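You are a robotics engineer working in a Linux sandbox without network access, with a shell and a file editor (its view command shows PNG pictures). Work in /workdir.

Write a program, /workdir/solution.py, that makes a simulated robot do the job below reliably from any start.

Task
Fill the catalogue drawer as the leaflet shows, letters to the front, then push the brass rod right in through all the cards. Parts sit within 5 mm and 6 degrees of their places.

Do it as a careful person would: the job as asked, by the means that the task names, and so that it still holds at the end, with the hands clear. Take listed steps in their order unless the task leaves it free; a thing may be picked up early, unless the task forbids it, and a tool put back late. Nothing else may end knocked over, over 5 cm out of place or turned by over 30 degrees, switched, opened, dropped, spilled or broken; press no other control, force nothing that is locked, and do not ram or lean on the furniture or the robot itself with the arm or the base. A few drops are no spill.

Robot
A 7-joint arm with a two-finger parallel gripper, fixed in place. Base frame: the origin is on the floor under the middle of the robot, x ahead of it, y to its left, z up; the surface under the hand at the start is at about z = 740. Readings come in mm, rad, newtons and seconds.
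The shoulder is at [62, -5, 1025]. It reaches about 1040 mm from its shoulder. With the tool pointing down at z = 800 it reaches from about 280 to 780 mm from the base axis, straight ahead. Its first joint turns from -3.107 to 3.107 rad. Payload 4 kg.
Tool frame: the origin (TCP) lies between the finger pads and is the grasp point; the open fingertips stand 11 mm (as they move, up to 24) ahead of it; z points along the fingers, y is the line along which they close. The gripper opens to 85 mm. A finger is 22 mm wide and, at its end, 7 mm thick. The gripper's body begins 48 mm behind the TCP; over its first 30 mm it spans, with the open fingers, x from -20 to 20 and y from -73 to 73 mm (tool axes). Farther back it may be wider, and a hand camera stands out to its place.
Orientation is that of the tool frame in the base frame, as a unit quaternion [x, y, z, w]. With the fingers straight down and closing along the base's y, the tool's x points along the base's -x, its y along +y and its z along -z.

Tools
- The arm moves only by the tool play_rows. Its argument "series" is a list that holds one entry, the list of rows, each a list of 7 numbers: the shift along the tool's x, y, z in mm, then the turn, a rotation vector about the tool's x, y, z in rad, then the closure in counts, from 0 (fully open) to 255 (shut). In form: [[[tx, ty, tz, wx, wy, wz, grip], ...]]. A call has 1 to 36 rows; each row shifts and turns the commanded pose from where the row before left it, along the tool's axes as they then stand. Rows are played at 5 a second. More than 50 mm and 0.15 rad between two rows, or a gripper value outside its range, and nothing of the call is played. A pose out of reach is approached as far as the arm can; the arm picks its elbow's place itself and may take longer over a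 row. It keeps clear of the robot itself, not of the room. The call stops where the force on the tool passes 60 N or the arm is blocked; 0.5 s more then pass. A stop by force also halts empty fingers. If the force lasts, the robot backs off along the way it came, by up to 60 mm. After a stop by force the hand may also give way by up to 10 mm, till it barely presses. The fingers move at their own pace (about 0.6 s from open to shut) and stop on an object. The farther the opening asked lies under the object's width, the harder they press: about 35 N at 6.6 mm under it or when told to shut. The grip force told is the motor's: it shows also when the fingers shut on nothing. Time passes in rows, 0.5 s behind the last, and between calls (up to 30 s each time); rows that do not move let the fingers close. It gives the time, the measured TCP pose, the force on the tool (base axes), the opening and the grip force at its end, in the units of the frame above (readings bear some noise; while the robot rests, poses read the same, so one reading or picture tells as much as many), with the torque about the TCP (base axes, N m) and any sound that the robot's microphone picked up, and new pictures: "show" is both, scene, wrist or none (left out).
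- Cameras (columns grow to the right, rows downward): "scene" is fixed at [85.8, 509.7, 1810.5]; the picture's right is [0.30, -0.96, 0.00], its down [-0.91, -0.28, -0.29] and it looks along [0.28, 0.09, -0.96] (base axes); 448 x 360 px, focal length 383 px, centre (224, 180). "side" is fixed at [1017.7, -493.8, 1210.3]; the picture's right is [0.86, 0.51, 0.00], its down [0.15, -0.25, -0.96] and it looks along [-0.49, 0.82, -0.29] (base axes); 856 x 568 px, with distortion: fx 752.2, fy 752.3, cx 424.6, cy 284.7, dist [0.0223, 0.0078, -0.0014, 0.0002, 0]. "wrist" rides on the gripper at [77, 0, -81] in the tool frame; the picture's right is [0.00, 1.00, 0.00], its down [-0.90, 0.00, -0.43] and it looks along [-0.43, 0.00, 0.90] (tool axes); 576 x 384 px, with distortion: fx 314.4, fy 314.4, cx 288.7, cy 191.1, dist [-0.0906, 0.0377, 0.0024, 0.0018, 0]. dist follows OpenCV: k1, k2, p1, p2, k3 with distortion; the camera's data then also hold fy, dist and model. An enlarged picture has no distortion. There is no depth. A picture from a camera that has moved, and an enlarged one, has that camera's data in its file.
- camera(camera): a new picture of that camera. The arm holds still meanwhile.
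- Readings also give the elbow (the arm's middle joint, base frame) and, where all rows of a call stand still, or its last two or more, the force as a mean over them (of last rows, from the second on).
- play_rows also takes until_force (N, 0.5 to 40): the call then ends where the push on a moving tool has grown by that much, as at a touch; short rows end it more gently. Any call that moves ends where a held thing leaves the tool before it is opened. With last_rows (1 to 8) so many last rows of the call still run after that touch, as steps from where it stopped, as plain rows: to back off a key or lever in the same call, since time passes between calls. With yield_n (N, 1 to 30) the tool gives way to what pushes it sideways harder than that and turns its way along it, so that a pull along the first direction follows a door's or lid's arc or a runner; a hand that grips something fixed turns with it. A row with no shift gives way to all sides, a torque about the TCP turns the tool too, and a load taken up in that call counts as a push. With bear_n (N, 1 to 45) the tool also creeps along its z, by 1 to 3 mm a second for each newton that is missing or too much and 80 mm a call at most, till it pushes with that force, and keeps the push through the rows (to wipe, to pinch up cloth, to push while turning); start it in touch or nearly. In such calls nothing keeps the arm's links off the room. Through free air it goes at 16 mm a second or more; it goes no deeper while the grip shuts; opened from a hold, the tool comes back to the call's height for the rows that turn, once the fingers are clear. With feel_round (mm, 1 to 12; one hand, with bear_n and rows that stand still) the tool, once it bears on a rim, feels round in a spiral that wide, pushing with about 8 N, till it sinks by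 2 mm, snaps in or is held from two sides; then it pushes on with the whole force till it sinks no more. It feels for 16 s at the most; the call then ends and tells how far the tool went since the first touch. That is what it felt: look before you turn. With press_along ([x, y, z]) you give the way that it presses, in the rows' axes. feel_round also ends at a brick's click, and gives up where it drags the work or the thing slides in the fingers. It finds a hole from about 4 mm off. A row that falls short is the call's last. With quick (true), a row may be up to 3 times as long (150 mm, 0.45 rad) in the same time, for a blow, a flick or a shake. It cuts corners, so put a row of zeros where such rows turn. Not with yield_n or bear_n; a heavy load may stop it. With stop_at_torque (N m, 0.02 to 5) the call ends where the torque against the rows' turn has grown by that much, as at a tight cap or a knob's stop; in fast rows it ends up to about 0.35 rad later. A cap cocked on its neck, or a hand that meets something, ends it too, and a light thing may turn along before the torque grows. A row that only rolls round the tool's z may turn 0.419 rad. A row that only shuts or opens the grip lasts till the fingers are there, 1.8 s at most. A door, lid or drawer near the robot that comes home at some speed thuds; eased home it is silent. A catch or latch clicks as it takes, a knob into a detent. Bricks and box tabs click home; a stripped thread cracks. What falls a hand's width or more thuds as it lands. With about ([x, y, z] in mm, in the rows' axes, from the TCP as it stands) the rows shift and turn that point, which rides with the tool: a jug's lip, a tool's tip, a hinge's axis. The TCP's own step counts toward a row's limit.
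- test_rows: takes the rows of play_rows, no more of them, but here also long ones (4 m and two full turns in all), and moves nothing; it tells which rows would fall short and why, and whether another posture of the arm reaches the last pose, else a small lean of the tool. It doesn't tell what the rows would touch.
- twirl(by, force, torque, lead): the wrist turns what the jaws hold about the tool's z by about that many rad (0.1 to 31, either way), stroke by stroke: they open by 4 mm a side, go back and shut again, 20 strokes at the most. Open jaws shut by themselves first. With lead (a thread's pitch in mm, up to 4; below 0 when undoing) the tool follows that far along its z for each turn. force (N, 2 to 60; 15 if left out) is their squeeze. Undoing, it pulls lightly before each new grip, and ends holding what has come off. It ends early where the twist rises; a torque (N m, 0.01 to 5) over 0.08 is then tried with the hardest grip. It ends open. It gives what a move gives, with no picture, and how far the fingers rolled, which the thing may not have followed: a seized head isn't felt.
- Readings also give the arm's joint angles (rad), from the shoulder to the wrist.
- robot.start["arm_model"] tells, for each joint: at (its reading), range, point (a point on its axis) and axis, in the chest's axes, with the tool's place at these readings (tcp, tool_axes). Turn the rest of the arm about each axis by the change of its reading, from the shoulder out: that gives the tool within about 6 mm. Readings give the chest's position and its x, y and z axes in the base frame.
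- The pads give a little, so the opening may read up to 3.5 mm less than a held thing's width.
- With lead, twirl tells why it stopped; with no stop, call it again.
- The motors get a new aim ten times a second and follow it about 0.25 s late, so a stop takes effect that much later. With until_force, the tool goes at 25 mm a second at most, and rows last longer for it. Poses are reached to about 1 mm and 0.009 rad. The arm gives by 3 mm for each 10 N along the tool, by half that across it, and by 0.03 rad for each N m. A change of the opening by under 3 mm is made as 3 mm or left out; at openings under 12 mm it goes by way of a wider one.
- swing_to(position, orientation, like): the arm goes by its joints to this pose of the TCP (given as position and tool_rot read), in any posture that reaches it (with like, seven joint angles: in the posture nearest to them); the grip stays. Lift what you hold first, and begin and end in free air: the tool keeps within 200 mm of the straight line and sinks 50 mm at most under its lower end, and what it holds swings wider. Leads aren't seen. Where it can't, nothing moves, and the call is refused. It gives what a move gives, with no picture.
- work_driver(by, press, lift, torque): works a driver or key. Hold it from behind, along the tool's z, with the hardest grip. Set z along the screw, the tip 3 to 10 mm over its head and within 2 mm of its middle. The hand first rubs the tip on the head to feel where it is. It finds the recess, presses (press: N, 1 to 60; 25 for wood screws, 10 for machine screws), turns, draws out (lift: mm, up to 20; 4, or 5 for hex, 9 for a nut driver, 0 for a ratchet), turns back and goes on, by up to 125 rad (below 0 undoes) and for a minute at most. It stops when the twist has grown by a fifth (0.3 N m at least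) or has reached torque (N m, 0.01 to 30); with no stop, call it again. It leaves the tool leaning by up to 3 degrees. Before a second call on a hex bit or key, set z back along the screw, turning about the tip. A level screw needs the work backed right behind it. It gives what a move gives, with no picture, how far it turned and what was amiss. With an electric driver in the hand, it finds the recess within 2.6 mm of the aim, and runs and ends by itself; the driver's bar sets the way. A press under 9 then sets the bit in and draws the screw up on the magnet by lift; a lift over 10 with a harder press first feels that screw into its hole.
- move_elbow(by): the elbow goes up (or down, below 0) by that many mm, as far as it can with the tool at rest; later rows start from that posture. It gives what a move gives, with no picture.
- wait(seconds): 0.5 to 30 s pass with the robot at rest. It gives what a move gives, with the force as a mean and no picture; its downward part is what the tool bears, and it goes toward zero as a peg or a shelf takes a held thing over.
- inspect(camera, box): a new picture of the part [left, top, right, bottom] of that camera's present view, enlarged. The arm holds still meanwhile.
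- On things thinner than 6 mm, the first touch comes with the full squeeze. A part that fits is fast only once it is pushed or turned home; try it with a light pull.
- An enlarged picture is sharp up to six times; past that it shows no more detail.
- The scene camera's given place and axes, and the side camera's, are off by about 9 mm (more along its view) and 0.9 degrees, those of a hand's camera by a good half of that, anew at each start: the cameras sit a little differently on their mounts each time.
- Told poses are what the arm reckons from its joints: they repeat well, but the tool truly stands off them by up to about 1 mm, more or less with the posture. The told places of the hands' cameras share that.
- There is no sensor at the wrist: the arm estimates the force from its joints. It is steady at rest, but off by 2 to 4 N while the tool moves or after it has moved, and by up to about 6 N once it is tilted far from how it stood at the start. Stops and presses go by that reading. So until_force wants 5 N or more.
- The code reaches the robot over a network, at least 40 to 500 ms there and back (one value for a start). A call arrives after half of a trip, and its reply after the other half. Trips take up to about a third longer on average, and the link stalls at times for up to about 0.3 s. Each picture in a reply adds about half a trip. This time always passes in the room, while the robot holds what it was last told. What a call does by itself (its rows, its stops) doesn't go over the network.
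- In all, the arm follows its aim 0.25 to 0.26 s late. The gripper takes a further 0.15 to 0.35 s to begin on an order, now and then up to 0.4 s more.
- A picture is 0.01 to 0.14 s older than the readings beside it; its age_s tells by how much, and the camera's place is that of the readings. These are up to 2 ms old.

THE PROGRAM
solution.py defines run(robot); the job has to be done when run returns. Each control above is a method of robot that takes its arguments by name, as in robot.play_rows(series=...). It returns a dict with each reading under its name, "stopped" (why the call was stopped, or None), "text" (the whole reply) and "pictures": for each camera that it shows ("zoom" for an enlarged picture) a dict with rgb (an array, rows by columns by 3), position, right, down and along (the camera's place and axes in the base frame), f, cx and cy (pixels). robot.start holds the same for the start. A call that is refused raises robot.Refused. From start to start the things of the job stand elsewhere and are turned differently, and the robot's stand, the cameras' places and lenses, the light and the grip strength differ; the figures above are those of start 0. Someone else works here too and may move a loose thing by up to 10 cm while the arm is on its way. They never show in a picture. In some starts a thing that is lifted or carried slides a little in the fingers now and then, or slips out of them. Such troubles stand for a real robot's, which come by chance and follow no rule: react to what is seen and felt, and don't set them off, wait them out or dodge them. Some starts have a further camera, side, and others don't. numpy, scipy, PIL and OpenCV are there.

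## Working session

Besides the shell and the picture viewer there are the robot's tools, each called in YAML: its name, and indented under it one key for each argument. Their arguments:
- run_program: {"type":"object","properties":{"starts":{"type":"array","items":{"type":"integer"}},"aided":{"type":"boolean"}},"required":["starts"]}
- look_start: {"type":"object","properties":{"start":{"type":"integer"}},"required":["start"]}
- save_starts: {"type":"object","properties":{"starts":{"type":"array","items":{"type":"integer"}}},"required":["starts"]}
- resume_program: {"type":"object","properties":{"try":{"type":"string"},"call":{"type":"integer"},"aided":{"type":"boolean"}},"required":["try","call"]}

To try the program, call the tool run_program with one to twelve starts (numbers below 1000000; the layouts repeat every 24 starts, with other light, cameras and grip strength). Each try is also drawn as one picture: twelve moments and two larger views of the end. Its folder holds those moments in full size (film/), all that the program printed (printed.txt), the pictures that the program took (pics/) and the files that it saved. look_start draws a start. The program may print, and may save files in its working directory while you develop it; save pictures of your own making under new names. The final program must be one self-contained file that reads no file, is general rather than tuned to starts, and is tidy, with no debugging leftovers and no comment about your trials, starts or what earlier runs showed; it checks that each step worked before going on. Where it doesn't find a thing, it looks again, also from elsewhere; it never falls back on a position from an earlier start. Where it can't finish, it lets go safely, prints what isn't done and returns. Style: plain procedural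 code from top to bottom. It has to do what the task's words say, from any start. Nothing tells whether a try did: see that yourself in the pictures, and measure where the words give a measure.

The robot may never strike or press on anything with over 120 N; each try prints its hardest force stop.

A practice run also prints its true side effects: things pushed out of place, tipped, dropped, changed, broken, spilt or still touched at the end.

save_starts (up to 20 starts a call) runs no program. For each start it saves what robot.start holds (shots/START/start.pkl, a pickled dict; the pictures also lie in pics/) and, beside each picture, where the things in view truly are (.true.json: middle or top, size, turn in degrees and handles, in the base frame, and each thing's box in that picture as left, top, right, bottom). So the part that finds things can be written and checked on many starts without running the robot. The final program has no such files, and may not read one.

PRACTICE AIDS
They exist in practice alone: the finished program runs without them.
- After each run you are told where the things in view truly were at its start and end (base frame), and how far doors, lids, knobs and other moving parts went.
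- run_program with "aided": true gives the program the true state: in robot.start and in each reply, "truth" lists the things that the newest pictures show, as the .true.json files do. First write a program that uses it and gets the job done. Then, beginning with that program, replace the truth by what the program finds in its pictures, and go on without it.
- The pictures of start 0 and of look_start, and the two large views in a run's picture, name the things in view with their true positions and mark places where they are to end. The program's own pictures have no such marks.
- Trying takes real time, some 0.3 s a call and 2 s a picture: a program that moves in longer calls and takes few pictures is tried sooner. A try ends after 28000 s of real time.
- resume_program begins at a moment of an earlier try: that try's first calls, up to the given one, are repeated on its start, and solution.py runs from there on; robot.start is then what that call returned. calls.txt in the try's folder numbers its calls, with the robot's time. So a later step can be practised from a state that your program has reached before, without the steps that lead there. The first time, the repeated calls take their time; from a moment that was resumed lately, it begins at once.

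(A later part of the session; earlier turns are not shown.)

```bash
cd /workdir && cat src/10_head.py src/20_move.py src/25_shapes.py
```

```text
"""Fill the card catalogue drawer as its leaflet shows and push the brass rod home.

Lengths are in mm and angles in degrees. A pose is a pair (R, p) in the base frame.
A thing's own frame has its origin in the middle of its underside, x along its
width, y towards its back and z up.
"""
import cv2
import numpy as np
from scipy.spatial.transform import Rotation
from scipy.stats import theilslopes

TABLE = 740.0
BOARD = TABLE + 12.0
CLEAR, SWING_CLEAR = TABLE + 140.0, TABLE + 175.0
SHOULDER = np.array([62.0, 0.0, 1025.0])
UPPER_ARM, FOREARM, WRIST_BACK = 420.8, 314.4, 309.5
ACROSS, BACK, UP = np.eye(3)
FINGERS_DOWN = np.diag([-1.0, 1.0, -1.0])
CAMERA_AT = np.array([77.0, 0.0, -81.0])
CAMERA_ALONG = np.array([-0.4305, 0.0, 0.9025])
CAMERA_LEAN = 25.5
SHUT = -10.0
CELL = 2.5
CHART_CELL, CHART_HALF = 4.0, 280

# Sets of views that cover the table: the bearing and distance of the spot looked at, the heading and the slant.
SURVEYS = ([(12, 480, -15, 25), (-32, 480, -15, 25), (-33, 570, 180, -20), (-4, 570, 180, -20), (25, 570, 180, -20)],
           [(side, 600, 120, 8) for side in (25, -4, -33)], [(side, 720, 180, -25) for side in (-33, -4, 25)])

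# A tint is (log red over green, log brightness, log blue over green).
PAPER, WOOD = (0.12, 0.0, -0.2), (0.34, 0.0, -0.52)

# The packs in the leaflet's order, from front to back: the place of the tab across the pack, and the tint.
PACKS = {"red": (-42.5, (1.0, -1.06, -0.36)), "yellow": (0.0, (0.27, -0.1, -1.22)),
         "green": (42.5, (-0.32, -0.42, -0.62)), "blue": (-42.5, (-0.24, -0.64, 0.3)),
         "pink": (0.0, (0.45, -0.26, 0.03)), "grey": (42.5, (0.11, -0.47, -0.08))}
PACK_THICK, PACK_HIGH = 22.0, 75.0
FOLLOWER_THICK, FOLLOWER_HIGH = 30.0, 70.0
HALF_WIDE = 62.5

# The rod: half its length, where along it the knob and the knob's neck end, and its slope when it lies flat.
ROD_HALF, ROD_KNOB, ROD_NECK, ROD_SAG = 108.5, -86.5, -78.5, 1.7
ROD_HOME = ROD_HALF - ROD_NECK

# The drawer: outer and inner faces along y, and the heights of floor, rim and front.
FRONT_OUT, FRONT_IN, BACK_IN, BACK_OUT = -94.5, -80.5, 84.5, 94.5
FLOOR, RIM, FRONT_HIGH, HOLE_HIGH = 8.0, 50.0, 98.0, 19.0

arm = {}
things = {}
held = {}
stowed = []
table = {}
mount = np.zeros(6)


class Trouble(Exception):
    """A step did not work and cannot be made good."""


# ---------------------------------------------------------------- geometry

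def turn(axis, degrees):
    axis = np.eye(3)["xyz".index(axis)] if isinstance(axis, str) else axis / np.linalg.norm(axis)
    return Rotation.from_rotvec(axis * np.radians(degrees)).as_matrix()


def chain(a, b):
    return a[0] @ b[0], a[0] @ b[1] + a[1]


def inverse(a):
    return a[0].T, -a[0].T @ a[1]


def at(pose, points):
    return np.asarray(points, float) @ pose[0].T + pose[1]


def local(pose, points):
    return (np.asarray(points, float) - pose[1]) @ pose[0]


def raised(pose, by):
    return pose[0], pose[1] + by * UP


def shifted(pose, x=0.0, y=0.0, z=0.0):
    """The pose, moved along its own axes."""
    return pose[0], at(pose, [x, y, z])


def bearing(v):
    return np.degrees(np.arctan2(v[1], v[0]))


def azimuth(p):
    return bearing(p - SHOULDER)


def radius(p):
    return np.hypot(*(p[:2] - SHOULDER[:2]))


def nearest_angle(angle, to=0.0):
    return to + (angle - to + 180) % 360 - 180


def angle_between(Ra, Rb):
    return np.degrees(Rotation.from_matrix(Ra.T @ Rb).magnitude())


def hand_axes(heading, pitch=0.0):
    """Fingers down and the camera looking along the heading; pitch tips the fingers that way."""
    return turn("z", heading) @ turn("y", -pitch) @ FINGERS_DOWN


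def lean_and_heading(R):
    axis = np.cross(-UP, R[:, 2])
    size = np.linalg.norm(axis)
    lean = axis / max(size, 1e-9) * np.arctan2(size, -R[2, 2])
    return lean, bearing((Rotation.from_rotvec(-lean).as_matrix() @ R @ FINGERS_DOWN)[:, 0])


def stretch(pose):
    """The distance of the wrist from the shoulder."""
    return np.linalg.norm(at(pose, [0, 0, -WRIST_BACK]) - SHOULDER)


def tip_ahead(width):
    """How far the fingertips stand ahead of the TCP at this opening."""
    return np.interp(width, [0, 22, 45, 65, 85], [24.4, 24.2, 22, 18, 11])


# ---------------------------------------------------------------- moving

def note(reply):
    """Keep the readings, and follow the commanded pose, which the arm meets only to about 1 mm."""
    pose = Rotation.from_quat(reply["tool_rot"]).as_matrix(), np.array(reply["position"], float)
    aim = arm.get("aim", pose)
    lost = reply["stopped"] or np.linalg.norm(aim[1] - pose[1]) > 4 or angle_between(aim[0], pose[0]) > 1.5
    share = 1.0 if lost else 0.25
    towards = Rotation.from_matrix(pose[0] @ aim[0].T).as_rotvec()
    arm["aim"] = Rotation.from_rotvec(share * towards).as_matrix() @ aim[0], aim[1] + share * (pose[1] - aim[1])
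    arm.update(pose=pose, width=reply["width"], force=np.array(reply["wrist_force"]),
               joints=np.degrees(reply["joint angles"]), stopped=reply["stopped"])
    return reply


def path(poses, step, swing, about):
    """Close poses from the present aim through the given ones, never past the last joint's end.

    The point "about", in the tool's frame, goes in straight lines.
    """
    lean, heading = lean_and_heading(arm["aim"][0])
    p = at(arm["aim"], about)
    heading = nearest_angle(heading, azimuth(arm["aim"][1]) + arm["joints"][6] - 180)
    out = []
    for pose in poses:
        goal, (goal_lean, goal_heading) = at(pose, about), lean_and_heading(pose[0])
        goal_heading = nearest_angle(goal_heading, heading)
        if abs(goal_heading - azimuth(pose[1]) + 180) > 195:
            goal_heading = nearest_angle(goal_heading, azimuth(pose[1]) - 180)
        sweep = np.degrees(np.linalg.norm(goal_lean - lean)) + abs(goal_heading - heading)
        length = np.linalg.norm(goal - p) + np.radians(sweep) * np.linalg.norm(about)
        count = int(np.ceil(max(length / step, sweep / swing) - 0.001))
        for t in np.arange(1, count + 1) / count:
            R = Rotation.from_rotvec(lean + t * (goal_lean - lean)).as_matrix()
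            R = R @ hand_axes(heading + t * (goal_heading - heading))
            out.append((R, p + t * (goal - p) - R @ about))
        lean, heading, p = goal_lean, goal_heading, goal
    return out


def move(robot, *poses, width=None, step=40.0, swing=8.0, touch=None, about=(0, 0, 0)):
    """Move through the poses, at most step mm and swing degrees a row. True if it got there."""
    if width is not None:
        arm["grip"] = float(np.clip(255 * (1 - width / 85.3), 0, 255))
    points = path(poses, step, swing, about) or [arm["aim"]]
    extra = {"until_force": touch} if touch else {}
    for first in range(0, len(points), 36):
        rows, last = [], arm["aim"]
        for point in points[first:first + 36]:
            R, shift = chain(inverse(last), point)
            rows.append([float(v) for v in (*shift, *Rotation.from_matrix(R).as_rotvec(), arm["grip"])])
            last = point
        reply = robot.play_rows(series=[rows], **extra)
        arm["aim"] = last
        note(reply)
        if arm["stopped"] or np.linalg.norm(arm["pose"][1] - last[1]) > 6:
            log('   move short', arm['stopped'], rel(last, arm['pose']), r1(arm['force']), r1(reply['joint angles'], 2))  #dbg
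            return False
    return True


def jaws(robot, width):
    """Set the opening with the arm at rest; returns the opening read."""
    arm["grip"] = float(np.clip(255 * (1 - width / 85.3), 0, 255))
    note(robot.play_rows(series=[[[0.0] * 6 + [arm["grip"]]] * 2]))
    return arm["width"]


def holding():
    return arm["width"] > 1.2


def within_reach(pose):
    """The pose, drawn in towards the robot or pushed out as far as the arm's length asks."""
    R, p = pose
    outward = turn("z", azimuth(p))[:, 0]
    for _ in range(80):
        if stretch((R, p)) < 275:
            p = p + 3 * outward + 2 * UP
        elif spare_reach((R, p)) < 2:
            p = p - 4 * outward
    return R, p


def overhead(pose, height=CLEAR):
    """The pose, raised until the hand and what it holds are above everything on the table."""
    points = np.vstack([finger_points(22), body_points(22), *(extent(name, held[name]) for name in held)])
    return within_reach(raised(pose, max(0.0, height - at(pose, points)[:, 2].min())))


def posture(pose):
    """The joint angles for this pose of the hand, with the elbow on top."""
    wrist = at(pose, [0, 0, -WRIST_BACK]) - SHOULDER
    far, side = np.linalg.norm(wrist), bearing(wrist)
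    lift, drop = (np.degrees(np.arccos(np.clip((far ** 2 + near ** 2 - other ** 2) / (2 * far * near), -1, 1)))
                  for near, other in ((UPPER_ARM, FOREARM), (FOREARM, UPPER_ARM)))
    slope = np.degrees(np.arccos(wrist[2] / far)) + drop
    x, y, z = (turn("z", side) @ turn("y", slope)).T @ pose[0][:, 2]
    twist = bearing([x, y]) if x > -0.2 * abs(y) else bearing([-x, -y])
    bend = bearing([z, turn("z", twist)[:, 0] @ [x, y, 0]])
    rest = (turn("z", side) @ turn("y", slope) @ turn("z", twist) @ turn("y", bend)).T @ pose[0]
    return np.array([side, slope - lift - drop, 0, lift + drop, -twist, bend, nearest_angle(180 - bearing(rest[:, 0]))])


def swing_over(robot, pose, width):
    """Rise, and go by the joints to a pose high over the given one. This keeps the arm from winding up."""
    pose = overhead(pose, SWING_CLEAR)
    if move(robot, overhead(arm["aim"], SWING_CLEAR), width=width) or not arm["stopped"]:
        try:
            reply = robot.swing_to(position=pose[1].tolist(), orientation=Rotation.from_matrix(pose[0]).as_quat().tolist(),
                                   like=np.radians(np.clip(posture(pose), -174, 174)).tolist())
        except robot.Refused as refusal:
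            log('  swing NOT possible', refusal, r1(posture(pose)))  #dbg
            return
        arm["aim"] = pose
        note(reply)


def travel(robot, goal, width=None, about=(0, 0, 0)):
    """Go up, across and down to the goal. True if it got there."""
    for by_joints in (not held and np.abs(posture(overhead(goal)) - arm["joints"]).max() > 50, True):
        if by_joints:
            swing_over(robot, goal, width)
        if move(robot, overhead(arm["aim"]), overhead(goal), goal, width=width, about=about):
            return True
        if held and not holding():
            break
    return False


# ---------------------------------------------------------------- shapes
# A shape has boxes (its solid parts), edges, rounds (start, end and the radius at each)
# and patches (points on a face, the face's outward normal, its tint and how loosely that holds).

def lattice(xs, ys, zs):
    return np.array(np.meshgrid(xs, ys, zs), float).reshape(3, -1).T


def box_edges(box):
    low, high = np.array(box[0::2], float), np.array(box[1::2], float)
    edges = []
    for axis in range(3):
        for corner in np.ndindex(2, 2, 2):
            if corner[axis] == 0:
                start = np.where(corner, high, low)
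                edges.append((start, np.where(np.arange(3) == axis, high, start)))
    return edges


def drawer_shape():
    front = (-75.5, 75.5, FRONT_OUT, FRONT_IN, 0, FRONT_HIGH)
    boxes = [front, (-71.5, -63.5, FRONT_IN, BACK_OUT, 0, RIM), (63.5, 71.5, FRONT_IN, BACK_OUT, 0, RIM),
             (-71.5, 71.5, BACK_IN, BACK_OUT, 0, RIM), (-71.5, 71.5, FRONT_IN, BACK_OUT, 0, FLOOR)]
    edges = [edge for edge in box_edges(front) if edge[1][2] > 0]
    for x, y, z in ((71.5, BACK_OUT, RIM), (63.5, BACK_IN, RIM), (63.5, BACK_IN, FLOOR)):
        edges += [((-x, FRONT_IN, z), (-x, y, z)), ((x, FRONT_IN, z), (x, y, z)), ((-x, y, z), (x, y, z))]
    edges += [((x, BACK_OUT, 0), (x, BACK_OUT, RIM)) for x in (-71.5, 71.5)]
    edges.append(((-63.5, FRONT_IN, FLOOR), (63.5, FRONT_IN, FLOOR)))
    patches = [(lattice([x], [-50, 0, 50], [RIM]), UP, WOOD, 1) for x in (-67.5, 67.5)]
    patches.append((lattice([-50, 0, 50], [-87.5], [FRONT_HIGH]), UP, WOOD, 1))
    return {"boxes": boxes, "edges": edges, "rounds": [], "patches": patches}


def pack_shape(tab, tint):
    body = (-HALF_WIDE, HALF_WIDE, -11, 11, 0, PACK_HIGH)
    edges = box_edges(body)
    for start, end in edges:
        if start[1] == end[1] == -11 and start[2] == PACK_HIGH:
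            start[1] = end[1] = -9.8
    for x in (-41, -27, 27, 41):
        edges += [((x, -9.8, PACK_HIGH), (x, 11, PACK_HIGH)), ((x, 11, 0), (x, 11, PACK_HIGH))]
    guide = np.add(tint, [0, -0.4, 0])
    patches = [(lattice([tab - 14, tab + 14], [y], [81, 86]), way * BACK, guide, 2) for y, way in ((-11, -1), (-9.8, 1))]
    for x, colour in ((-52, PAPER), (-34, tint), (0, PAPER), (34, tint), (52, PAPER)):
        patches += [(lattice([x - 2, x + 2], [-2, 2, 6], [PACK_HIGH]), UP, colour, 1),
                    (lattice([x], [11], [40, 50, 60]), BACK, colour, 1),
                    (lattice([x], [-11], [40, 50, 60]), -BACK, guide, 1)]
    return {"boxes": [body, (tab - 20, tab + 20, -11, -9.8, PACK_HIGH - 1, 91)], "edges": edges, "rounds": [],
            "patches": patches}


def follower_shape():
    body = (-HALF_WIDE, HALF_WIDE, -15, 15, 0, FOLLOWER_HIGH)
    knob = [((0, 0, FOLLOWER_HIGH), (0, 0, 86), 7, 7), ((0, 0, 87), (0, 0, 99), 11, 11)]
    patches = [(lattice([x - 10, x + 10], [-6, 6], [FOLLOWER_HIGH]), UP, WOOD, 1) for x in (-40, 40)]
    for way in (-1, 1):
        patches += [(lattice([x - 10, x + 10], [15 * way], [25, 50]), way * BACK, WOOD, 1.2) for x in (-40, 40)]
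        patches += [(lattice([-1, 1], [15 * way], [10, 12]), way * BACK, np.add(WOOD, [0.2, -1.1, -0.3]), 2.5),
                    (lattice([-2, 2], [11 * way], [91, 95]), way * BACK, WOOD, 1.2)]
    return {"boxes": [body, (-5, 5, -5, 5, FOLLOWER_HIGH, 86), (-7.5, 7.5, -7.5, 7.5, 86, 100)],
            "edges": box_edges(body), "rounds": knob, "patches": patches}


def rod_shape():
    """The rod's origin is on its axis, half way along; its tip lies towards y."""
    parts = ((-ROD_HALF, ROD_KNOB, 8, 8), (ROD_KNOB, ROD_NECK, 7.6, 5.7), (ROD_NECK, ROD_HALF - 6, 2.5, 2.5),
             (ROD_HALF - 6, ROD_HALF, 2.5, 0.5))
    return {"boxes": [(-5.5, 5.5, -ROD_HALF, ROD_KNOB, -5.5, 5.5), (-1.7, 1.7, ROD_KNOB, ROD_HALF - 5, -1.7, 1.7)],
            "edges": [((-3, y, z), (3, y, z)) for y, z in ((-ROD_HALF, 7.5), (ROD_NECK, 5.3))],
            "rounds": [((0, a, 0), (0, b, 0), first, last) for a, b, first, last in parts], "patches": []}


def hand_boxes(width):
    """Boxes in the tool's frame that enclose the fingers and their links."""
    inner, tip = width / 2, tip_ahead(width)
    boxes = []
    for low, high, half, z0, z1 in ((inner - 1, inner + 14, 12.5, tip - 38, tip + 1.5),
                                    (min(inner, 8) - 2, inner + 31, 19, -60, tip - 36)):
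        boxes += [(-half, half, low, high, z0, z1), (-half, half, -high, -low, z0, z1)]
    return boxes


SHAPES = {"drawer": drawer_shape(), "follower": follower_shape(), "rod": rod_shape()}
SHAPES.update({name: pack_shape(tab, tint) for name, (tab, tint) in PACKS.items()})
```

```bash
cd /workdir && cat src/30_fit.py src/35_search.py
```

```text
# ---------------------------------------------------------------- fitting shapes to pictures

def snap(robot, zoom=1.0, centre=None):
    """An undistorted picture from the hand camera, enlarged round a point if one is given."""
    wide, high = arm["frame"]
    half = np.array([wide, high]) / zoom / 2
    middle = np.array([wide, high]) / 2
    if centre is not None:
        x, y, z = local(arm["pose"], centre) - CAMERA_AT
        depth = np.array([x, y, z]) @ CAMERA_ALONG
        middle = middle + arm["focal"] / depth * np.array([y, CAMERA_ALONG[0] * z - CAMERA_ALONG[2] * x])
    middle = np.clip(middle, half, [wide, high] - half)
    reply = robot.inspect(camera="wrist", box=[float(v) for v in (*(middle - half), *(middle + half))])
    return prepare(reply["pictures"]["zoom"], arm["pose"], arm["width"])


def prepare(shot, tool, width):
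    u, _, v = np.linalg.svd(np.column_stack([shot["right"], shot["down"], shot["along"]]))
    return {"told": (u @ v, np.array(shot["position"], float)), "f": shot["f"], "tool": tool, "width": width,
            "carried": {name: chain(tool, pose) for name, pose in held.items()},
            "centre": np.array([shot["cx"], shot["cy"]]) - 0.5,
            "image": cv2.GaussianBlur(shot["rgb"].astype(np.float32), (0, 0), 0.7)}


def eye(picture):
    """The camera's pose, corrected for the way it sits on its mount."""
    return chain(picture["told"], (Rotation.from_rotvec(mount[3:]).as_matrix(), mount[:3]))


def project(picture, points):
    seen = local(eye(picture), points)
    return picture["centre"] + picture["f"] * seen[..., :2] / np.maximum(seen[..., 2:], 1.0)


def behind(origin, points, pose, boxes):
    """Which points are hidden from the origin by the boxes."""
    origin, rays = local(pose, origin), (points - origin) @ pose[0]
    rays[np.abs(rays) < 1e-9] = 1e-9
    hidden = np.zeros(len(points), bool)
    for box in boxes:
        a, b = (np.array(box[0::2]) + 0.15 - origin) / rays, (np.array(box[1::2]) - 0.15 - origin) / rays
        enter, leave = np.minimum(a, b).max(1), np.maximum(a, b).min(1)
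        hidden |= (enter < leave) & (enter < 1) & (leave > 0)
    return hidden


def visible(picture, points, scene, margin=6):
    origin, pixels = eye(picture)[1], project(picture, points)
    shown = (pixels > margin).all(1) & (pixels < np.array(picture["image"].shape[1::-1]) - margin).all(1)
    shown &= ~behind(origin, points, picture["tool"], hand_boxes(picture["width"]))
    for name, pose in {**picture["carried"], **scene}.items():
        shown &= ~behind(origin, points, pose, SHAPES[name]["boxes"])
    return shown


def outline(name, pose, origin, spacing=5.0, least=3):
    """Points along a thing's edges as seen from the origin, their directions and the numbers of their edges."""
    edges = list(SHAPES[name]["edges"])
    for start, end, first, last in SHAPES[name]["rounds"]:
        side = np.cross(np.subtract(end, start), local(pose, origin) - start + 1e-3)
        side /= np.linalg.norm(side)
        edges += [(start + sign * first * side, end + sign * last * side) for sign in (1, -1)]
    start, end = np.array(edges, float).transpose(1, 0, 2)
    lengths = np.linalg.norm(end - start, axis=1)
    counts = np.maximum(least, (lengths / spacing).astype(int))
    numbers = np.repeat(np.arange(len(edges)), counts)
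    shares = np.concatenate([(np.arange(count) + 0.8) / (count + 0.6) for count in counts])
    spans = (end - start)[numbers]
    return at(pose, start[numbers] + shares[:, None] * spans), spans / lengths[numbers, None] @ pose[0].T, numbers


def colours_at(picture, pixels):
    pixels = pixels.astype(np.float32)
    return cv2.remap(picture["image"], pixels[..., 0], pixels[..., 1], cv2.INTER_LINEAR,
                     borderMode=cv2.BORDER_REPLICATE)


def match_edges(picture, name, scene, reach):
    """For each visible edge point: how far across the picture's edge lies (pixels) and how clear it is."""
    origin = eye(picture)[1]
    points, ways, _ = outline(name, scene[name], origin, *((12.0, 8) if name in picture["carried"] else ()))
    shown = visible(picture, points, scene)
    points, ways = points[shown], ways[shown]
    if len(points) < 4:
        return None
    pixels = project(picture, points)
    along = project(picture, points + ways) - pixels
    along /= np.linalg.norm(along, axis=1, keepdims=True) + 1e-9
    across = along[:, ::-1] * [-1, 1]
    scale = picture["f"] / np.linalg.norm(points - origin, axis=1)
    span = np.clip(reach * np.median(scale), 2.0, 40.0)
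    steps = np.arange(-np.ceil(span) - 1.5, np.ceil(span) + 1.6, 0.5)
    line = pixels[:, None] + steps[None, :, None] * across[:, None]
    profile = np.mean([colours_at(picture, line + k * along[:, None]) for k in (-3, -1.5, 0, 1.5, 3)], axis=0)
    slope = np.linalg.norm(profile[:, 2:] - profile[:, :-2], axis=2)
    clear = slope / (np.linalg.norm(profile[:, 1:-1], axis=2) + 45)
    steps = steps[1:-1]
    peak = (slope[:, 1:-1] >= slope[:, :-2]) & (slope[:, 1:-1] >= slope[:, 2:])
    merit = np.sqrt(clear[:, 1:-1]) * peak * np.exp(-0.5 * (steps[1:-1] / span) ** 2)
    rows, best = np.arange(len(points)), merit.argmax(1) + 1
    before, top, after = slope[rows, best - 1], slope[rows, best], slope[rows, best + 1]
    offset = steps[best] + 0.5 * np.clip(0.5 * (before - after) / np.minimum(before - 2 * top + after, -1e-6), -1, 1)
    weight = np.clip((clear[rows, best] - 0.012) / 0.05, 0, 1) * (merit.max(1) > 0)
    return {"points": points, "across": across, "offset": offset, "weight": weight, "scale": scale}


RESTING = np.array([20, 20, 1e-3, 1e-6, 1e-6, 0.2])
LEVEL = np.array([20, 20, 8, 1e-6, 1e-6, 0.2])
LOOSE = np.array([10, 10, 10, 0.15, 0.15, 0.15])
PINCHED = np.array([0.6, 0.8, 3, 0.005, 0.05, 0.005])
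HELD_FAST = np.array([0.6, 0.8, 0.5, 0.005, 0.003, 0.005])
BY_KNOB = np.array([0, 0, 0, 0, 0, 0.03])
MOUNT_PLAY = np.array([5, 5, 9, 0.009, 0.009, 0.009])


def fit(pictures, scene, play, reaches=(4, 3, 2, 1.5, 1, 1), calibrate=False):
    """Move the things named in play, as far as their play allows, until their edges meet the pictures'.

    The poses in scene are updated. Returns for each thing the share of its visible
    edges that is met, and the number of points that meet.
    """
    names = list(play)
    size = 6 * len(names) + 6
    spread = np.concatenate([play[name] for name in names] + [MOUNT_PLAY if calibrate else MOUNT_PLAY * 1e-6])
    moved = np.concatenate([np.zeros(size - 6), mount * calibrate])
    pads, met = shifted(pictures[0]["tool"], z=8), {}
    for reach in reaches:
        frames = {name: pads if name in pictures[0]["carried"] else (np.eye(3), scene[name][1]) for name in names}
        blocks, met = [], {name: [0.0, 1e-9] for name in names}
        for picture in pictures:
            R, origin = eye(picture)
            for index, name in enumerate(names):
                found = match_edges(picture, name, scene, reach)
                if found is None:
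                    continue
                seen, across = (found["points"] - origin) @ R, found["across"]
                pull = np.column_stack([across, -(across * seen[:, :2]).sum(1) / seen[:, 2]])
                pull *= picture["f"] / seen[:, 2:]
                outside = pull @ R.T
                slopes = np.zeros((len(seen), size))
                axes, pivot = frames[name]
                slopes[:, 6 * index:6 * index + 3] = outside @ axes
                slopes[:, 6 * index + 3:6 * index + 6] = np.cross(found["points"] - pivot, outside) @ axes
                slopes[:, -6:] = -np.column_stack([pull, np.cross(seen, pull)])
                blur = np.maximum(0.4, 0.3 * reach * found["scale"])
                blocks.append((slopes, found["offset"], found["weight"], blur))
                close = np.abs(found["offset"]) < np.maximum(1.0, 0.8 * reach * found["scale"])
                met[name][0] += (found["weight"] * close).sum()
                met[name][1] += len(seen)
        if not blocks:
            break
        slopes, offset, weight, blur = (np.concatenate(part) for part in zip(*blocks))
        slopes, change = slopes * spread, np.zeros(size)
        for widen in (3, 2, 1, 1):
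            trust = weight / (1 + ((offset - slopes @ change) / (widen * blur)) ** 2) / (3 * blur) ** 2
            change = np.linalg.solve(slopes.T @ (slopes * trust[:, None]) + np.eye(size),
                                     slopes.T @ (trust * offset) - moved / spread)
        change *= spread
        moved += change
        for index, name in enumerate(names):
            shift, twist = change[6 * index:6 * index + 6].reshape(2, 3)
            step = chain(frames[name], (Rotation.from_rotvec(twist).as_matrix(), shift))
            scene[name] = chain(step, chain(inverse(frames[name]), scene[name]))
        if calibrate:
            mount[:] += change[-6:]
    return {name: (round(float(count / total), 2), int(count)) for name, (count, total) in met.items()}


def viewpoint(target, heading, slant, distance):
    """The hand's pose for a look at the target; slant is the view's angle from straight down, along the heading."""
    R = hand_axes(heading, slant - CAMERA_LEAN)
    return R, target - R @ (CAMERA_AT + distance * CAMERA_ALONG)


# ---------------------------------------------------------------- finding things

def edge_field(image, faint=0.04):
    """Each pixel's edge as a complex number: twice its direction as the angle, its clearness (0 to 1) as the size."""
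    logs = np.log(image + 14)
    grey = logs.mean(2)
    tensor, power = 0, 0
    for layer in (0.55 * grey, logs[..., 0] - logs[..., 1], logs[..., 2] - logs[..., 1]):
        slope = cv2.Sobel(layer, cv2.CV_32F, 1, 0) / 8 + 1j * cv2.Sobel(layer, cv2.CV_32F, 0, 1) / 8
        tensor, power = tensor + slope ** 2, power + np.abs(slope) ** 2
    return (tensor / (power + faint ** 2)).astype(np.complex64)


def shift_search(pictures, name, scene, reach=21.0, swing=6.0):
    """Slide and turn a resting thing to where its edges meet the pictures' best."""
    R, p = scene[name]
    shifts = np.arange(-reach, reach + 0.1, 1.5)
    shifts = np.stack(np.meshgrid(shifts, shifts, [0.0]), -1).reshape(-1, 3)
    angles = np.arange(-swing, swing + 0.1, 1.5)
    score = np.zeros((len(angles), len(shifts)))
    for picture in pictures:
        origin = eye(picture)[1]
        points, ways, _ = outline(name, (R, p), origin)
        shown = np.flatnonzero(visible(picture, points, scene))[::2]
        if len(shown) < 4:
            continue
        points, ways = points[shown], ways[shown]
        scale = picture["f"] / np.linalg.norm(p - origin)
        shrink = min(1.0, 1.1 / scale)
        field = edge_field(cv2.resize(picture["image"], None, fx=shrink, fy=shrink, interpolation=cv2.INTER_AREA))
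        field = np.pad(field, 1)
        for index, angle in enumerate(angles):
            turned = at((turn("z", angle), p), points - p)
            along = project(picture, turned + ways @ turn("z", angle).T) - project(picture, turned)
            along = along[:, 0] + 1j * along[:, 1]
            pixels = ((project(picture, turned + shifts[:, None]) + 0.5) * shrink + 1).astype(int)
            found = field[np.clip(pixels[..., 1], 0, field.shape[0] - 1), np.clip(pixels[..., 0], 0, field.shape[1] - 1)]
            score[index] -= (found * np.conj(along / np.abs(along)) ** 2).real.sum(1)
    index, best = np.unravel_index(score.argmax(), score.shape)
    if score.max() > 0:
        scene[name] = turn("z", angles[index]) @ R, p + shifts[best]



def tints(colours):
    logs = np.log(colours + 4.0)
    return logs - logs[..., 1:2] * [1, 0, 1]


def brassiness(colours):
    """Near 0 for the table, cork and wood, and up to 0.7 for brass."""
    red, _, blue = np.moveaxis(tints(colours), -1, 0)
    return np.clip(np.minimum(-blue - 1.3 * red, 0.8 * (red - blue - 0.4)), 0, 0.7)


def knob_contrast(picture, scene, slides):
    """By how much the knob is more like brass than what lies round it, with the rod slid along by these amounts.

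    None if the knob is hidden.
    """
    sight = local(scene["rod"], eye(picture)[1]) + ROD_HALF * BACK
    end = -ROD_HALF - 7 * abs(sight[1]) / np.hypot(sight[0], sight[2])
    along, across = np.linspace(end + 0.5, ROD_KNOB, 12), np.arange(-6, 7, 2)
    parts = (lattice(across, along, [0]), lattice([-12], along, [0]), lattice([12], along, [0]),
             lattice(across, end - np.arange(0.5, 6), [0]))
    if not visible(picture, at(scene["rod"], parts[0]), without("rod", scene)).all():
        return None
    parts = [project(picture, at(scene["rod"], part + np.outer(slides, BACK)[:, None])) for part in parts]
    knob, left, right, beyond = (brassiness(colours_at(picture, part)).mean(1) for part in parts)
    return knob - 0.6 * np.maximum(left, right) - 0.4 * beyond


def slide_to_knob(pictures, scene, slides):
    """Slide the rod along its length to where its knob shows best."""
    contrasts = [knob_contrast(picture, scene, slides) for picture in pictures]
    contrasts = [contrast for contrast in contrasts if contrast is not None]
    if contrasts:
        scene["rod"] = shifted(scene["rod"], y=slides[np.argmax(sum(contrasts))])


def colour_error(pictures, name, scene, unseen=12.0):
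    """How ill the thing's colours suit the pictures: about 1 where they do, and 12 at worst."""
    errors = []
    if name == "rod":
        contrasts = [knob_contrast(picture, scene, [0]) for picture in pictures]
        errors = [1 + 11 * np.clip(1 - contrast[0] / 0.3, 0, 1) ** 2 for contrast in contrasts if contrast is not None]
    for picture in pictures:
        rows, slacks = [], []
        for points, normal, tint, slack in SHAPES[name]["patches"]:
            points, normal = at(scene[name], points), scene[name][0] @ normal
            sight = eye(picture)[1] - points[0]
            if sight @ normal < 0.17 * np.linalg.norm(sight):
                continue
            shown = visible(picture, points + 0.3 * normal, scene)
            if shown.mean() >= 0.5:
                seen = np.median(colours_at(picture, project(picture, points[shown])[None])[0], axis=0)
                shade = 1 - normal[2]
                rows.append(tints(seen) - tint - shade * np.array([0.08, -0.55, -0.08]))
                slacks.append(slack * (1 + 0.7 * shade))
        if len(rows) > 1:
            rows, slacks = np.array(rows), np.array(slacks)
            rows[:, 1] -= np.median(rows[slacks < 1.5 * slacks.min(), 1])
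            shadow = np.interp(eye(picture)[1][2] - TABLE, [230, 300], [1, 0])
            spread = np.array([0.1, 0.16, 0.11]) + shadow * np.array([0.06, 0.45, 0.07])
            errors += list(np.minimum(((rows / np.outer(slacks, spread)) ** 2).sum(1), 12))
    return np.mean(errors) if errors else unseen


def lies(name, fallen):
    """The ways in which a thing may rest: its axes, and its origin's height over the table or a board."""
    if name in ("drawer", "rod"):
        return [(np.eye(3), 16.0 * (name == "rod"))]
    half = (FOLLOWER_THICK if name == "follower" else PACK_THICK) / 2
    ways = [(np.eye(3), 0.0), (turn("x", -90), half), (turn("x", 90), half),
            (turn("y", -90), HALF_WIDE), (turn("y", 90), HALF_WIDE)]
    return ways if fallen else ways[:2 if name == "follower" else 1]


def top_view(picture, corner, size, height, scene):
    """The picture laid flat on a level plane, CELL mm a pixel, and the part of it that the scene leaves open."""
    cells = np.stack([*np.meshgrid(*(corner[k] + CELL * np.arange(size) for k in (0, 1))),
                      np.full((size, size), height)], -1)
    scale = picture["f"] / (eye(picture)[1][2] - TABLE)
    soft = {"image": cv2.GaussianBlur(picture["image"], (0, 0), 0.3 * CELL * scale)}
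    sparse = cells[1::3, 1::3]
    shown = visible(picture, sparse.reshape(-1, 3), scene).reshape(sparse.shape[:2]).astype(np.uint8)
    shown = cv2.resize(cv2.erode(shown, None), (size, size), interpolation=cv2.INTER_NEAREST)
    return colours_at(soft, project(picture, cells)), shown > 0


def top_lines(name, pose):
    """A thing's level lines as seen from above: their points, and 1 along x or -1 along y."""
    points, ways, numbers = outline(name, pose, 5000 * UP, 12)
    upper = ~behind(5000 * UP, points, pose, SHAPES[name]["boxes"]) & (points[:, 2] > 0.28 * points[:, 2].max())
    lines = [points[upper & (numbers == number)] for number in set(numbers[upper])]
    return [(line, 1 if np.ptp(line[:, 0]) > np.ptp(line[:, 1]) else -1) for line in lines
            if np.ptp(line[:, :2], axis=0).max() > 10]


def proposals(picture, name, lie, scene, count=14):
    """Poses in which the thing's upper edges, seen from above, lie on edges of the picture."""
    R, lift = lie
    lines = top_lines(name, (R, lift * UP))
    levels = [12 * round(line[0][:, 2].mean() / 12) for line in lines]
    view, camera = eye(picture)
    reach = min(560.0, 1.2 * (camera[2] - TABLE))
    corner, size, pad = (camera + view[:, 2] * (camera[2] - TABLE))[:2] - reach, int(2 * reach / CELL), int(160 / CELL)
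    fields, knobs = {}, np.zeros((size + 2 * pad,) * 2, np.float32)
    if name == "rod":
        image, shown = top_view(picture, corner, size, TABLE + 6 + lift, scene)
        knobs = np.pad(brassiness(image) * shown, pad)
        knobs = 25 * (cv2.GaussianBlur(knobs, (0, 0), 1.5) - cv2.GaussianBlur(knobs, (0, 0), 5))
    for level in set(levels):
        image, shown = top_view(picture, corner, size, TABLE + 6 + level, scene)
        field = (edge_field(image, 0.025) * shown).view(np.float32).reshape(size, size, 2)
        fields[level] = np.pad(cv2.GaussianBlur(field, (0, 0), 0.7), ((pad, pad), (pad, pad), (0, 0)))
    best, best_yaw = np.zeros((size, size), np.float32), np.zeros((size, size))
    for yaw in range(0, 360 if name in ("drawer", "rod") else 180, 2 if name == "rod" else 3):
        double = np.radians(2 * yaw)
        along = {level: field @ np.float32([-np.cos(double), -np.sin(double)]) for level, field in fields.items()}
        x, y, _ = np.round((ROD_KNOB - 11) / CELL * turn("z", yaw)[:, 1]).astype(int) + pad
        score = knobs[y:y + size, x:x + size].copy()
        for (points, way), level in zip(lines, levels):
            offsets = np.round(points @ turn("z", yaw).T / CELL).astype(int) + pad
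            total = sum(along[level][y:y + size, x:x + size] for x, y, _ in offsets)
            score += np.sqrt(np.maximum(way * total, 0))
        best_yaw[score > best] = yaw
        best = np.maximum(best, score)
    middle = R @ np.mean(np.reshape(SHAPES[name]["boxes"][0], (3, 2)), axis=1) * [1, 1, 0]
    found = []
    for _ in range(count):
        row, column = np.unravel_index(best.argmax(), best.shape)
        about = turn("z", best_yaw[row, column])
        place = np.r_[corner + CELL * np.array([column, row]), TABLE + 6 + lift]
        found.append((about @ R, place))
        if name not in ("drawer", "rod"):
            found.append((turn("z", 180) @ about @ R, place + 2 * about @ middle))
        cv2.circle(best, (int(column), int(row)), int(18 / CELL), 0, -1)
    return found


def merit(pictures, name, scene, play, reaches, unseen=12.0):
    """Fit the thing to the pictures and rate the result: over 0.4 for the real thing."""
    share, count = fit(pictures, scene, {name: play}, reaches)[name]
    if name == "rod":
        slide_to_knob(pictures, scene, np.arange(-15, 15.1, 0.5))
    arm['dbg'] = share, count, r1(colour_error(pictures, name, scene, unseen))  #dbg
    return share * count / (count + 12) - 0.07 * colour_error(pictures, name, scene, unseen)


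def same_place(a, b):
    return np.linalg.norm(a[1] - b[1]) < 15 and angle_between(a[0], b[0]) < 10


def glimpses(pictures, name, scene, fallen=False):
    """Poses that single pictures suggest, as (merit, pose, lift, picture), the likeliest first."""
    found = []
    for picture in pictures:
        for index, lie in enumerate(lies(name, fallen)):
            kind = ("red" if name in PACKS else name), index
            if kind not in picture:
                picture[kind] = proposals(picture, kind[0], lie, scene)
            for pose in picture[kind]:
                trial = {**scene, name: pose}
                if name == "rod":
                    slide_to_knob([picture], trial, np.arange(-15, 15.1))
                if on_table(pose[1]) and colour_error([picture], name, trial) < 7:
                    worth = merit([picture], name, trial, LEVEL, (4, 3, 2, 1.5, 1))
                    found.append((worth, trial[name], lie[1], picture))
    return sorted(found, key=lambda item: -item[0])


def along_sight(picture, pose, height):
    """The pose, moved along the camera's line of sight to this height."""
    sight = pose[1] - eye(picture)[1]
    return pose[0], pose[1] + sight * (height - pose[1][2]) / sight[2]


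def settled(name, picture, pose, lift):
    """The poses, along the camera's line of sight, in which the glimpsed thing would rest on something."""
    if name == "rod":
        lying = pose[0] @ turn("x", -ROD_SAG), pose[1]
        return [along_sight(picture, pose, BOARD + lift)] + [along_sight(picture, lying, z + 5.2) for z in (TABLE, BOARD)]
    return [along_sight(picture, pose, z + lift) for z in ((TABLE,) if name == "drawer" else (TABLE, BOARD))]


def candidates(pictures, name, scene, fallen=False):
    """Poses that all the pictures bear out, as (merit, pose), the likeliest first."""
    found, seen = [], []
    for _, pose, lift, picture in glimpses(pictures, name, scene, fallen):
        if len(seen) == 8 or any(same_place(pose, other) for other in seen):
            continue
        seen.append(pose)
        results = []
        for start in settled(name, picture, pose, lift):
            trial = {**scene, name: start}
            results.append((merit(pictures, name, trial, RESTING, (4, 3, 2, 1.5, 1)), trial[name]))
        found.append(max(results, key=lambda item: item[0]))
    return sorted(found, key=lambda item: -item[0])
```

```bash
cd /workdir && cat src/40_table.py src/50_plan.py
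```

```text
# ---------------------------------------------------------------- the table top

def cell_of(points):
    """Row and column of the chart's cell under each point."""
    cells = np.clip(np.round((points[..., :2] - SHOULDER[:2]) / CHART_CELL).astype(int) + CHART_HALF, 0, 2 * CHART_HALF)
    return cells[..., 1], cells[..., 0]


def paint(chart, points, value):
    """Fill the outline of the points, as seen from above."""
    cv2.fillConvexPoly(chart, cv2.convexHull(np.int32(np.column_stack(cell_of(points)[::-1]))), float(value))


def corners(box, pose):
    return at(pose, lattice(box[0:2], box[2:4], box[4:6]))


def extent(name, pose):
    return np.vstack([corners(box, pose) for box in SHAPES[name]["boxes"]])


def distance_from(mask):
    return cv2.distanceTransform((~mask).astype(np.uint8), cv2.DIST_L2, 5) * CHART_CELL


def shrunk(mask, size):
    """The mask without those parts that are too narrow for a disc of this radius."""
    return distance_from(distance_from(~mask) > size) <= size


def inside_outline(mask):
    filled = np.zeros(mask.shape, np.uint8)
    return cv2.fillConvexPoly(filled, cv2.convexHull(cv2.findNonZero(mask.astype(np.uint8))), 1) > 0


def largest_part(mask):
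    _, labels, sizes, _ = cv2.connectedComponentsWithStats(mask.astype(np.uint8), connectivity=4)
    return labels == 1 + np.argmax(np.r_[sizes[1:, cv2.CC_STAT_AREA], 0])


def chart_table(pictures):
    """Chart the bare green top, the low things on it, the leaflet and the limits of the room."""
    steps = CHART_CELL * np.arange(-CHART_HALF, CHART_HALF + 1)
    cells = lattice(SHOULDER[0] + steps, SHOULDER[1] + steps, [TABLE])
    shape = (len(steps), len(steps))
    warmth = np.full(shape, np.inf)
    for picture in pictures:
        tint = tints(colours_at(picture, project(picture, cells).reshape(*shape, 2)))
        shown = visible(picture, cells, things).reshape(shape)
        warmth[shown] = np.minimum(warmth, tint @ [1, 0, 0.35] + (tint[..., 1] > 5.48))[shown]
    seen = np.isfinite(warmth)
    round_drawer = warmth[cell_of(at(things["drawer"], lattice([-95, -88, 88, 95], range(-90, 90, 10), [0])))]
    green = warmth < np.percentile(np.minimum(round_drawer, 9), 35) + 0.075
    under, boards = np.zeros(shape, np.uint8), np.zeros(shape, np.uint8)
    for name, pose in things.items():
        points = extent(name, pose)
        if points[:, 2].min() < TABLE + 3:
            paint(under, points, 1)
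        elif name in PACKS:
            paint(boards, corners((-170, 170, -48, 48, 0, 0), pose), 1)
    green = shrunk(green, 5)
    beside = (distance_from(under > 0) < 10) | (~seen & (distance_from(under > 0) < 40) & (boards == 0))
    free = largest_part(~shrunk(~(green | beside), 11))
    top = inside_outline(free & green)
    leaflet = largest_part(seen & ~free & (boards == 0) & (distance_from(~top) > 20))
    leaflet = inside_outline(leaflet | (seen & ~free & (distance_from(leaflet) < 20)))
    far = np.hypot(*np.meshgrid(steps, steps))
    front = cells[(top & (far < far[top].min() + 12)).ravel()].mean(0) - SHOULDER
    room = np.zeros(shape, np.uint8)
    edge = cells[(distance_from(top) < 25).ravel()]
    paint(room, np.vstack([edge, edge - front]), 1)
    room = (room > 0) | (far < 450)
    relief = np.where(free, TABLE, TABLE + 32.0) + np.minimum(2.5 * distance_from(~leaflet), 260)
    table.update(top=distance_from(top) < 40, free=free, clutter=shrunk(top & ~free, 11),
                 relief=np.where(room, relief, 3000).astype(np.float32))


def on_table(place):
    return "top" not in table or table["top"][cell_of(place)]


def relief_with(scene):
    """The height of the table and of the things on it, each a little enlarged."""
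    relief = table["relief"].copy()
    parts = [corners(box, pose) for name, pose in scene.items() for box in SHAPES[name]["boxes"]]
    for points in sorted(parts, key=lambda points: points[:, 2].max()):
        paint(relief, points, points[:, 2].max())
    return cv2.dilate(np.maximum(relief, table["relief"]), None)


def finger_points(width):
    inner, tip = width / 2, tip_ahead(width)
    points = np.vstack([lattice([-11, 0, 11], [inner, inner + 7], [tip]),
                        lattice([-11, 0, 11], [inner, inner + 12.5], [tip - 7, tip - 21, tip - 35])])
    return np.vstack([points, points * [1, -1, 1]])


def body_points(width):
    """Points on the rest of the hand: links, camera, the box opposite it and the wrist."""
    inner, round_ = width / 2, np.radians(np.arange(0, 360, 45))
    return np.vstack([lattice([-19, 19], np.linspace(-inner - 27, inner + 27, 7), [tip_ahead(width) - 44]),
                      lattice([-20, 20], [-min(inner + 45, 73), min(inner + 45, 73)], [-58]),
                      lattice([-20, 20], [-28, -9, 9, 28], [-48]),
                      lattice([60, 72, 84, 96], [-28, -9, 9, 28], [-68]), lattice([-58], [-28, -9, 9, 28], [-72, -110]),
                      *(np.column_stack([50 * np.cos(round_), 50 * np.sin(round_), [z] * 8]) for z in (-110, -310))])


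def spare_height(poses, points, relief):
    """For one or many poses of the hand: how far the lowest of its points stays above the relief."""
    points = points @ np.swapaxes(poses[0], -1, -2) + poses[1][..., None, :]
    return (points[..., 2] - relief[cell_of(points)]).min(-1)


def spare_reach(poses):
    """For one or many poses of the hand: how far, in mm, the arm stays from its limits."""
    fingers = poses[0][..., 2]
    wrist = poses[1] - WRIST_BACK * fingers - SHOULDER
    far = np.linalg.norm(wrist, axis=-1)
    drop = np.arccos(np.clip((far ** 2 + FOREARM ** 2 - UPPER_ARM ** 2) / (2 * far * FOREARM), -1, 1))
    slope, side = np.arcsin(wrist[..., 2] / far) - drop, np.arctan2(wrist[..., 1], wrist[..., 0])
    forearm = np.stack([np.cos(slope) * np.cos(side), np.cos(slope) * np.sin(side), np.sin(slope)], -1)
    bend = np.degrees(np.arccos(np.clip((forearm * fingers).sum(-1), -1, 1)))
    return np.minimum(np.minimum(722 - far, far - 255), 4 * (117 - bend))


# ---------------------------------------------------------------- planning

def grip_pose(R, contact, depth, width):
    """The hand's pose with its fingertips this far past the contact, once it has shut to this width."""
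    return R, np.array(contact, float) + (depth - tip_ahead(width)) * R[:, 2]


def push_pose(face, height):
    """In the drawer's frame: the open fingers' edges against a pack's back, this far above the floor."""
    R = hand_axes(-90, 13)
    return R, np.array([0, face, FLOOR + height]) - R @ [-11, 0, tip_ahead(50)]


def rod_grip(lying=False):
    """In the rod's frame: the shaft in the fingertips, and the camera on the side of the rod's tip."""
    pitch, depth = (ROD_SAG, 3.6) if lying else (10, 11)
    return grip_pose(hand_axes(-90, -pitch), (0, ROD_HALF - 91, 0), depth, 5)


def knob_push(depth):
    """In the drawer's frame: the shut fingers' edges against the knob of a rod that is this far in."""
    R = hand_axes(-90, -3)
    return R, np.array([0, FRONT_OUT + depth - 2 * ROD_HALF, 6]) - R @ [11, 0, tip_ahead(0)]


def rod_at(depth):
    """In the drawer's frame: the rod with its tip this far in."""
    return np.eye(3), np.array([0, FRONT_OUT + depth - ROD_HALF, HOLE_HIGH])


def without(name, scene=things):
    return {other: pose for other, pose in scene.items() if other != name}


def chain_all(poses, pose):
    return poses[0] @ pose[0], poses[0] @ pose[1] + poses[1]


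def drawer_margins(poses):
    """For many poses of the drawer: the least room, in mm, that any later step would have."""
    def least(chart, points):
        return chart[cell_of(points @ np.swapaxes(poses[0], 1, 2) + poses[1][:, None])].min(1)

    body = lattice(np.linspace(-75.5, 75.5, 9), np.linspace(FRONT_OUT, BACK_OUT, 11), [0])
    lane = lattice([0], np.arange(FRONT_OUT - 250, FRONT_OUT, 10), [0])
    push = chain_all(poses, push_pose(FRONT_IN + 5 * PACK_THICK + 22, 10))
    room = distance_from(~table["free"]) - 3 * distance_from(table["free"])
    return np.min([least(room, body) - 6, least(distance_from(table["clutter"]), lane) - 28,
                   spare_reach(push), spare_reach(chain_all(poses, knob_push(50))) - 15,
                   spare_height(push, body_points(50), relief_with({})) / 2.5], axis=0)


def drawer_place():
    """A place for the drawer with room and reach for every step, and its margin in mm."""
    middle = azimuth(things["drawer"][1])
    choices = lattice(middle + np.arange(-20, 20.1, 1), np.arange(440, 621, 8), np.arange(-44, 45, 4))
    side, far, skew = choices.T
    places = np.column_stack([SHOULDER[0] + far * np.cos(np.radians(side)), SHOULDER[1] + far * np.sin(np.radians(side)),
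                              np.full(len(far), TABLE)])
    axes = Rotation.from_rotvec(np.outer(np.radians(side + skew - 90), UP)).as_matrix()
    margins = drawer_margins((axes, places))
    best = np.argmax(np.minimum(margins, 20) - 0.05 * np.abs(skew) + 0.02 * far)
    return (axes[best], places[best]), margins[best]


def drawer_grip(goal):
    """The best way to hold the drawer by a side wall, both where it stands and at the goal."""
    choices = [(heading, pitch, x, y) for heading in (-90, 90) for pitch in (-20, -10, 0, 10, 20)
               for x in (-67.5, 67.5) for y in (-35, -15, 10, 35)]
    poses = [grip_pose(hand_axes(heading, pitch), (x, y, RIM), 30, 8) for heading, pitch, x, y in choices]
    ways = (tuple(np.array(part) for part in zip(*poses)), np.full(len(poses), 35), np.full(len(poses), 8),
            np.array([abs(y + 15) / 25 for _, _, _, y in choices]))
    costs, bare = 0, relief_with(without("drawer"))
    for pose in (things["drawer"], goal):
        rolls = [nearest_angle(bearing(pose[0][:, 0]) + choice[0] - azimuth(pose[1]) - 180) for choice in choices]
        costs = costs + grip_costs(ways, pose, (relief_with({**things, "drawer": pose}), bare)) + np.abs(rolls) / 60
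    if np.isinf(costs.min()):
        raise Trouble("the drawer stands where the hand cannot take it")
    return poses[np.argmin(costs)]


def drawer_route(goal):
    """Where on its way to the goal the drawer is best turned, and how high it has to be lifted."""
    start, relief = things["drawer"], relief_with(without("drawer"))
    body = lattice(np.linspace(-78, 78, 14), np.linspace(FRONT_OUT - 3, BACK_OUT + 3, 17), [0])
    swing = nearest_angle(bearing(goal[0][:, 0]) - bearing(start[0][:, 0]))
    angles = np.linspace(0, swing if abs(swing) < 120 else 360, 37)
    routes = []
    for pivot in np.linspace(start[1], goal[1], 9):
        poses = ([(start[0], p) for p in np.linspace(start[1], pivot, 8)]
                 + [(turn("z", angle) @ start[0], pivot) for angle in angles]
                 + [(goal[0], p) for p in np.linspace(pivot, goal[1], 8)])
        heights = np.array([relief[cell_of(at(pose, body))] for pose in poses]) - TABLE
        routes.append((heights.max() + heights.mean(), pivot, min(heights.max() + 10, 125)))
    return min(routes, key=lambda route: route[0])[1:]


def place_in_drawer(name):
    """In the drawer's frame: where a pack or the follower belongs."""
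    index = list(PACKS).index(name) if name in PACKS else len(PACKS)
    half = (PACK_THICK if name in PACKS else FOLLOWER_THICK) / 2
    return np.eye(3), np.array([0, FRONT_IN + index * PACK_THICK + half, FLOOR])


def grips(name):
    """The ways to hold a pack or the follower: poses in its frame, openings, held widths and costs."""
    half, high = (PACK_THICK / 2, PACK_HIGH) if name in PACKS else (FOLLOWER_THICK / 2, FOLLOWER_HIGH)
    ways = []
    for pitch in range(-60, 61, 5):
        sine, cosine = abs(np.sin(np.radians(pitch))), np.cos(np.radians(pitch))
        if name == "follower" and abs(pitch) <= 30:
            ways += [(grip_pose(hand_axes(heading, pitch), (0, 0, 93), 12, 22), 45, 22,
                      0.3 * abs(np.sin(np.radians(heading + 90)))) for heading in range(0, 360, 15)]
        for heading, x in ((heading, x) for heading in (0, 180) for x in (-38, 0, 38)):
            R = hand_axes(heading, pitch)
            deep = 29 if name in PACKS and PACKS[name][0] else 25
            ways.append((grip_pose(R, (x, 0, high - deep + 11 * sine + 10 * cosine), 10, 2 * half), 2 * half + 28,
                         2 * half, abs(x) / 15))
            for side, lowest in ((side, lowest) for side in (-90, 90) for lowest in (3, 14.5) if lowest < half):
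                contact = turn("x", side) @ [x, 0, lowest + 11 * sine - half] + [0, 0, high / 2]
                ways.append((grip_pose(turn("x", side) @ R, contact, 0, high), 85, high, 1 + abs(x) / 40 + lowest / 15))
    body, top = np.reshape(SHAPES[name]["boxes"][0], (3, 2)), np.reshape(SHAPES[name]["boxes"][-1], (3, 2))
    top[2, 0] = high

    def touches(box, points, margin):
        return ((points > box[:, 0] - margin) & (points < box[:, 1] + margin)).all(1).any()

    ways = [way for way in ways
            if not any(touches(box, at(way[0], body_points(way[2])[14:]), 6) for box in (body, top))
            and not (way[1] == 85 and touches(top, at(way[0], finger_points(way[2] + 2)), 7))]
    poses, openings, widths, costs = zip(*ways)
    return tuple(np.array(part) for part in zip(*poses)), np.array(openings), np.array(widths), np.array(costs)


def grip_costs(ways, pose, relief, in_drawer=False):
    """What each way to hold a thing costs with the thing in this pose; infinite where it is not possible."""
    R, p = pose[0] @ ways[0][0], at(pose, ways[0][1])
    lean, reach = np.degrees(np.arccos(np.clip(-R[:, 2, 2], -1, 1))), spare_reach((R, p))
    costs = np.full(len(p), np.inf)
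    for opening in set(ways[1]):
        some = np.flatnonzero((ways[1] == opening) & (lean < (26 if in_drawer else 61)) & (reach > 6))
        if in_drawer and opening > 50:
            continue
        hands = R[some], p[some]
        fingers = spare_height(hands, finger_points(34 if in_drawer else opening - 1), relief[1])
        body = spare_height(hands, body_points(opening)[14 * in_drawer:], relief[0])
        clear = (body > 3) & ((fingers > 1) | (in_drawer and opening == 50))
        cost = (lean[some] / 30) ** 2 + 1.5 * np.exp(-reach[some] / 12) + 2 * np.exp(-np.maximum(body, 0) / 8)
        costs[some[clear]] = (cost + ways[3][some] / 2 + 5 * np.abs(R[some, 2, 1]))[clear]
    return costs


def resting_places(name, relief, near):
    """Poses in which a thing could be set down on the bare table, the nearest first."""
    room = distance_from(relief > TABLE + 1)
    spots = [SHOULDER * [1, 1, 0] + far * turn("z", side)[:, 0]
             for far in range(440, 800, 30) for side in np.arange(-90, 150, 3.0)]
    places = []
    for R, lift in lies(name, True):
        outer = extent(name, (R, np.zeros(3)))
        low, high = outer.min(0), outer.max(0)
        under = lattice(np.linspace(low[0], high[0], 7), np.linspace(low[1], high[1], 7), [0])
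        for yaw in range(0, 360, 15):
            places += [(turn("z", yaw) @ R, spot + (TABLE + lift) * UP) for spot in spots if room[cell_of(spot)] > 18
                       and room[cell_of(under @ turn("z", yaw).T + spot)].min() > 18]
    places.sort(key=lambda place: np.linalg.norm(place[1] - near))
    return places[:2500]


def place_aside(name, opening):
    """Where the held thing is best set down, as it is held now."""
    relief, (R, p) = relief_with(things), inverse(held[name])
    way = (R[None], p[None]), np.array([opening]), None, np.zeros(1)
    places = resting_places(name, relief, arm["pose"][1])
    costs = [grip_costs(way, place, (relief, relief))[0] + np.linalg.norm(place[1] - arm["pose"][1]) / 300
             for place in places]
    if not np.isfinite(costs).any():
        raise Trouble(f"there is no room to set the {name} down")
    return places[np.argmin(costs)]


def choose_grip(name):
    """How to take a thing next: the grip, the opening, the width, and a place to set it down if it needs a new grip."""
    ways = grips(name)
    relief = relief_with(without(name))
    relief = relief, np.where(relief == TABLE + 32, BOARD, relief)
    here = grip_costs(ways, things[name], relief)
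    direct = to_go = grip_costs(ways, chain(things["drawer"], place_in_drawer(name)), relief, True)
    rest = None
    if (here + direct).min() > 6:
        places = resting_places(name, relief[0], things[name][1])
        costs = np.array([grip_costs(ways, place, relief) + np.linalg.norm(place[1] - things[name][1]) / 300
                          for place in places]).reshape(-1, len(here))
        for _ in range(2 if places else 0):
            via = costs + (costs + to_go).min(1, keepdims=True) + 4
            to_go = np.minimum(direct, via.min(0))
    best = np.argmin(here + to_go)
    if np.isinf(here[best] + to_go[best]):
        raise Trouble(f"the {name} lies where the hand cannot take it")
    if to_go[best] < direct[best]:
        rest = places[np.argmin(via[:, best])]
    log('  grip', name, 'cost', r1(here[best]), r1(to_go[best]), r1(direct[best]), 'open', ways[1][best], 'lean', r1(np.degrees(np.arccos(min(1, -(things[name][0] @ ways[0][0][best])[2, 2])))), 'rest', rest and (r1(rest[1], 0), r1(rest[0][:, 2])))  #dbg
    return (ways[0][0][best], ways[0][1][best]), ways[1][best], ways[2][best], rest
```

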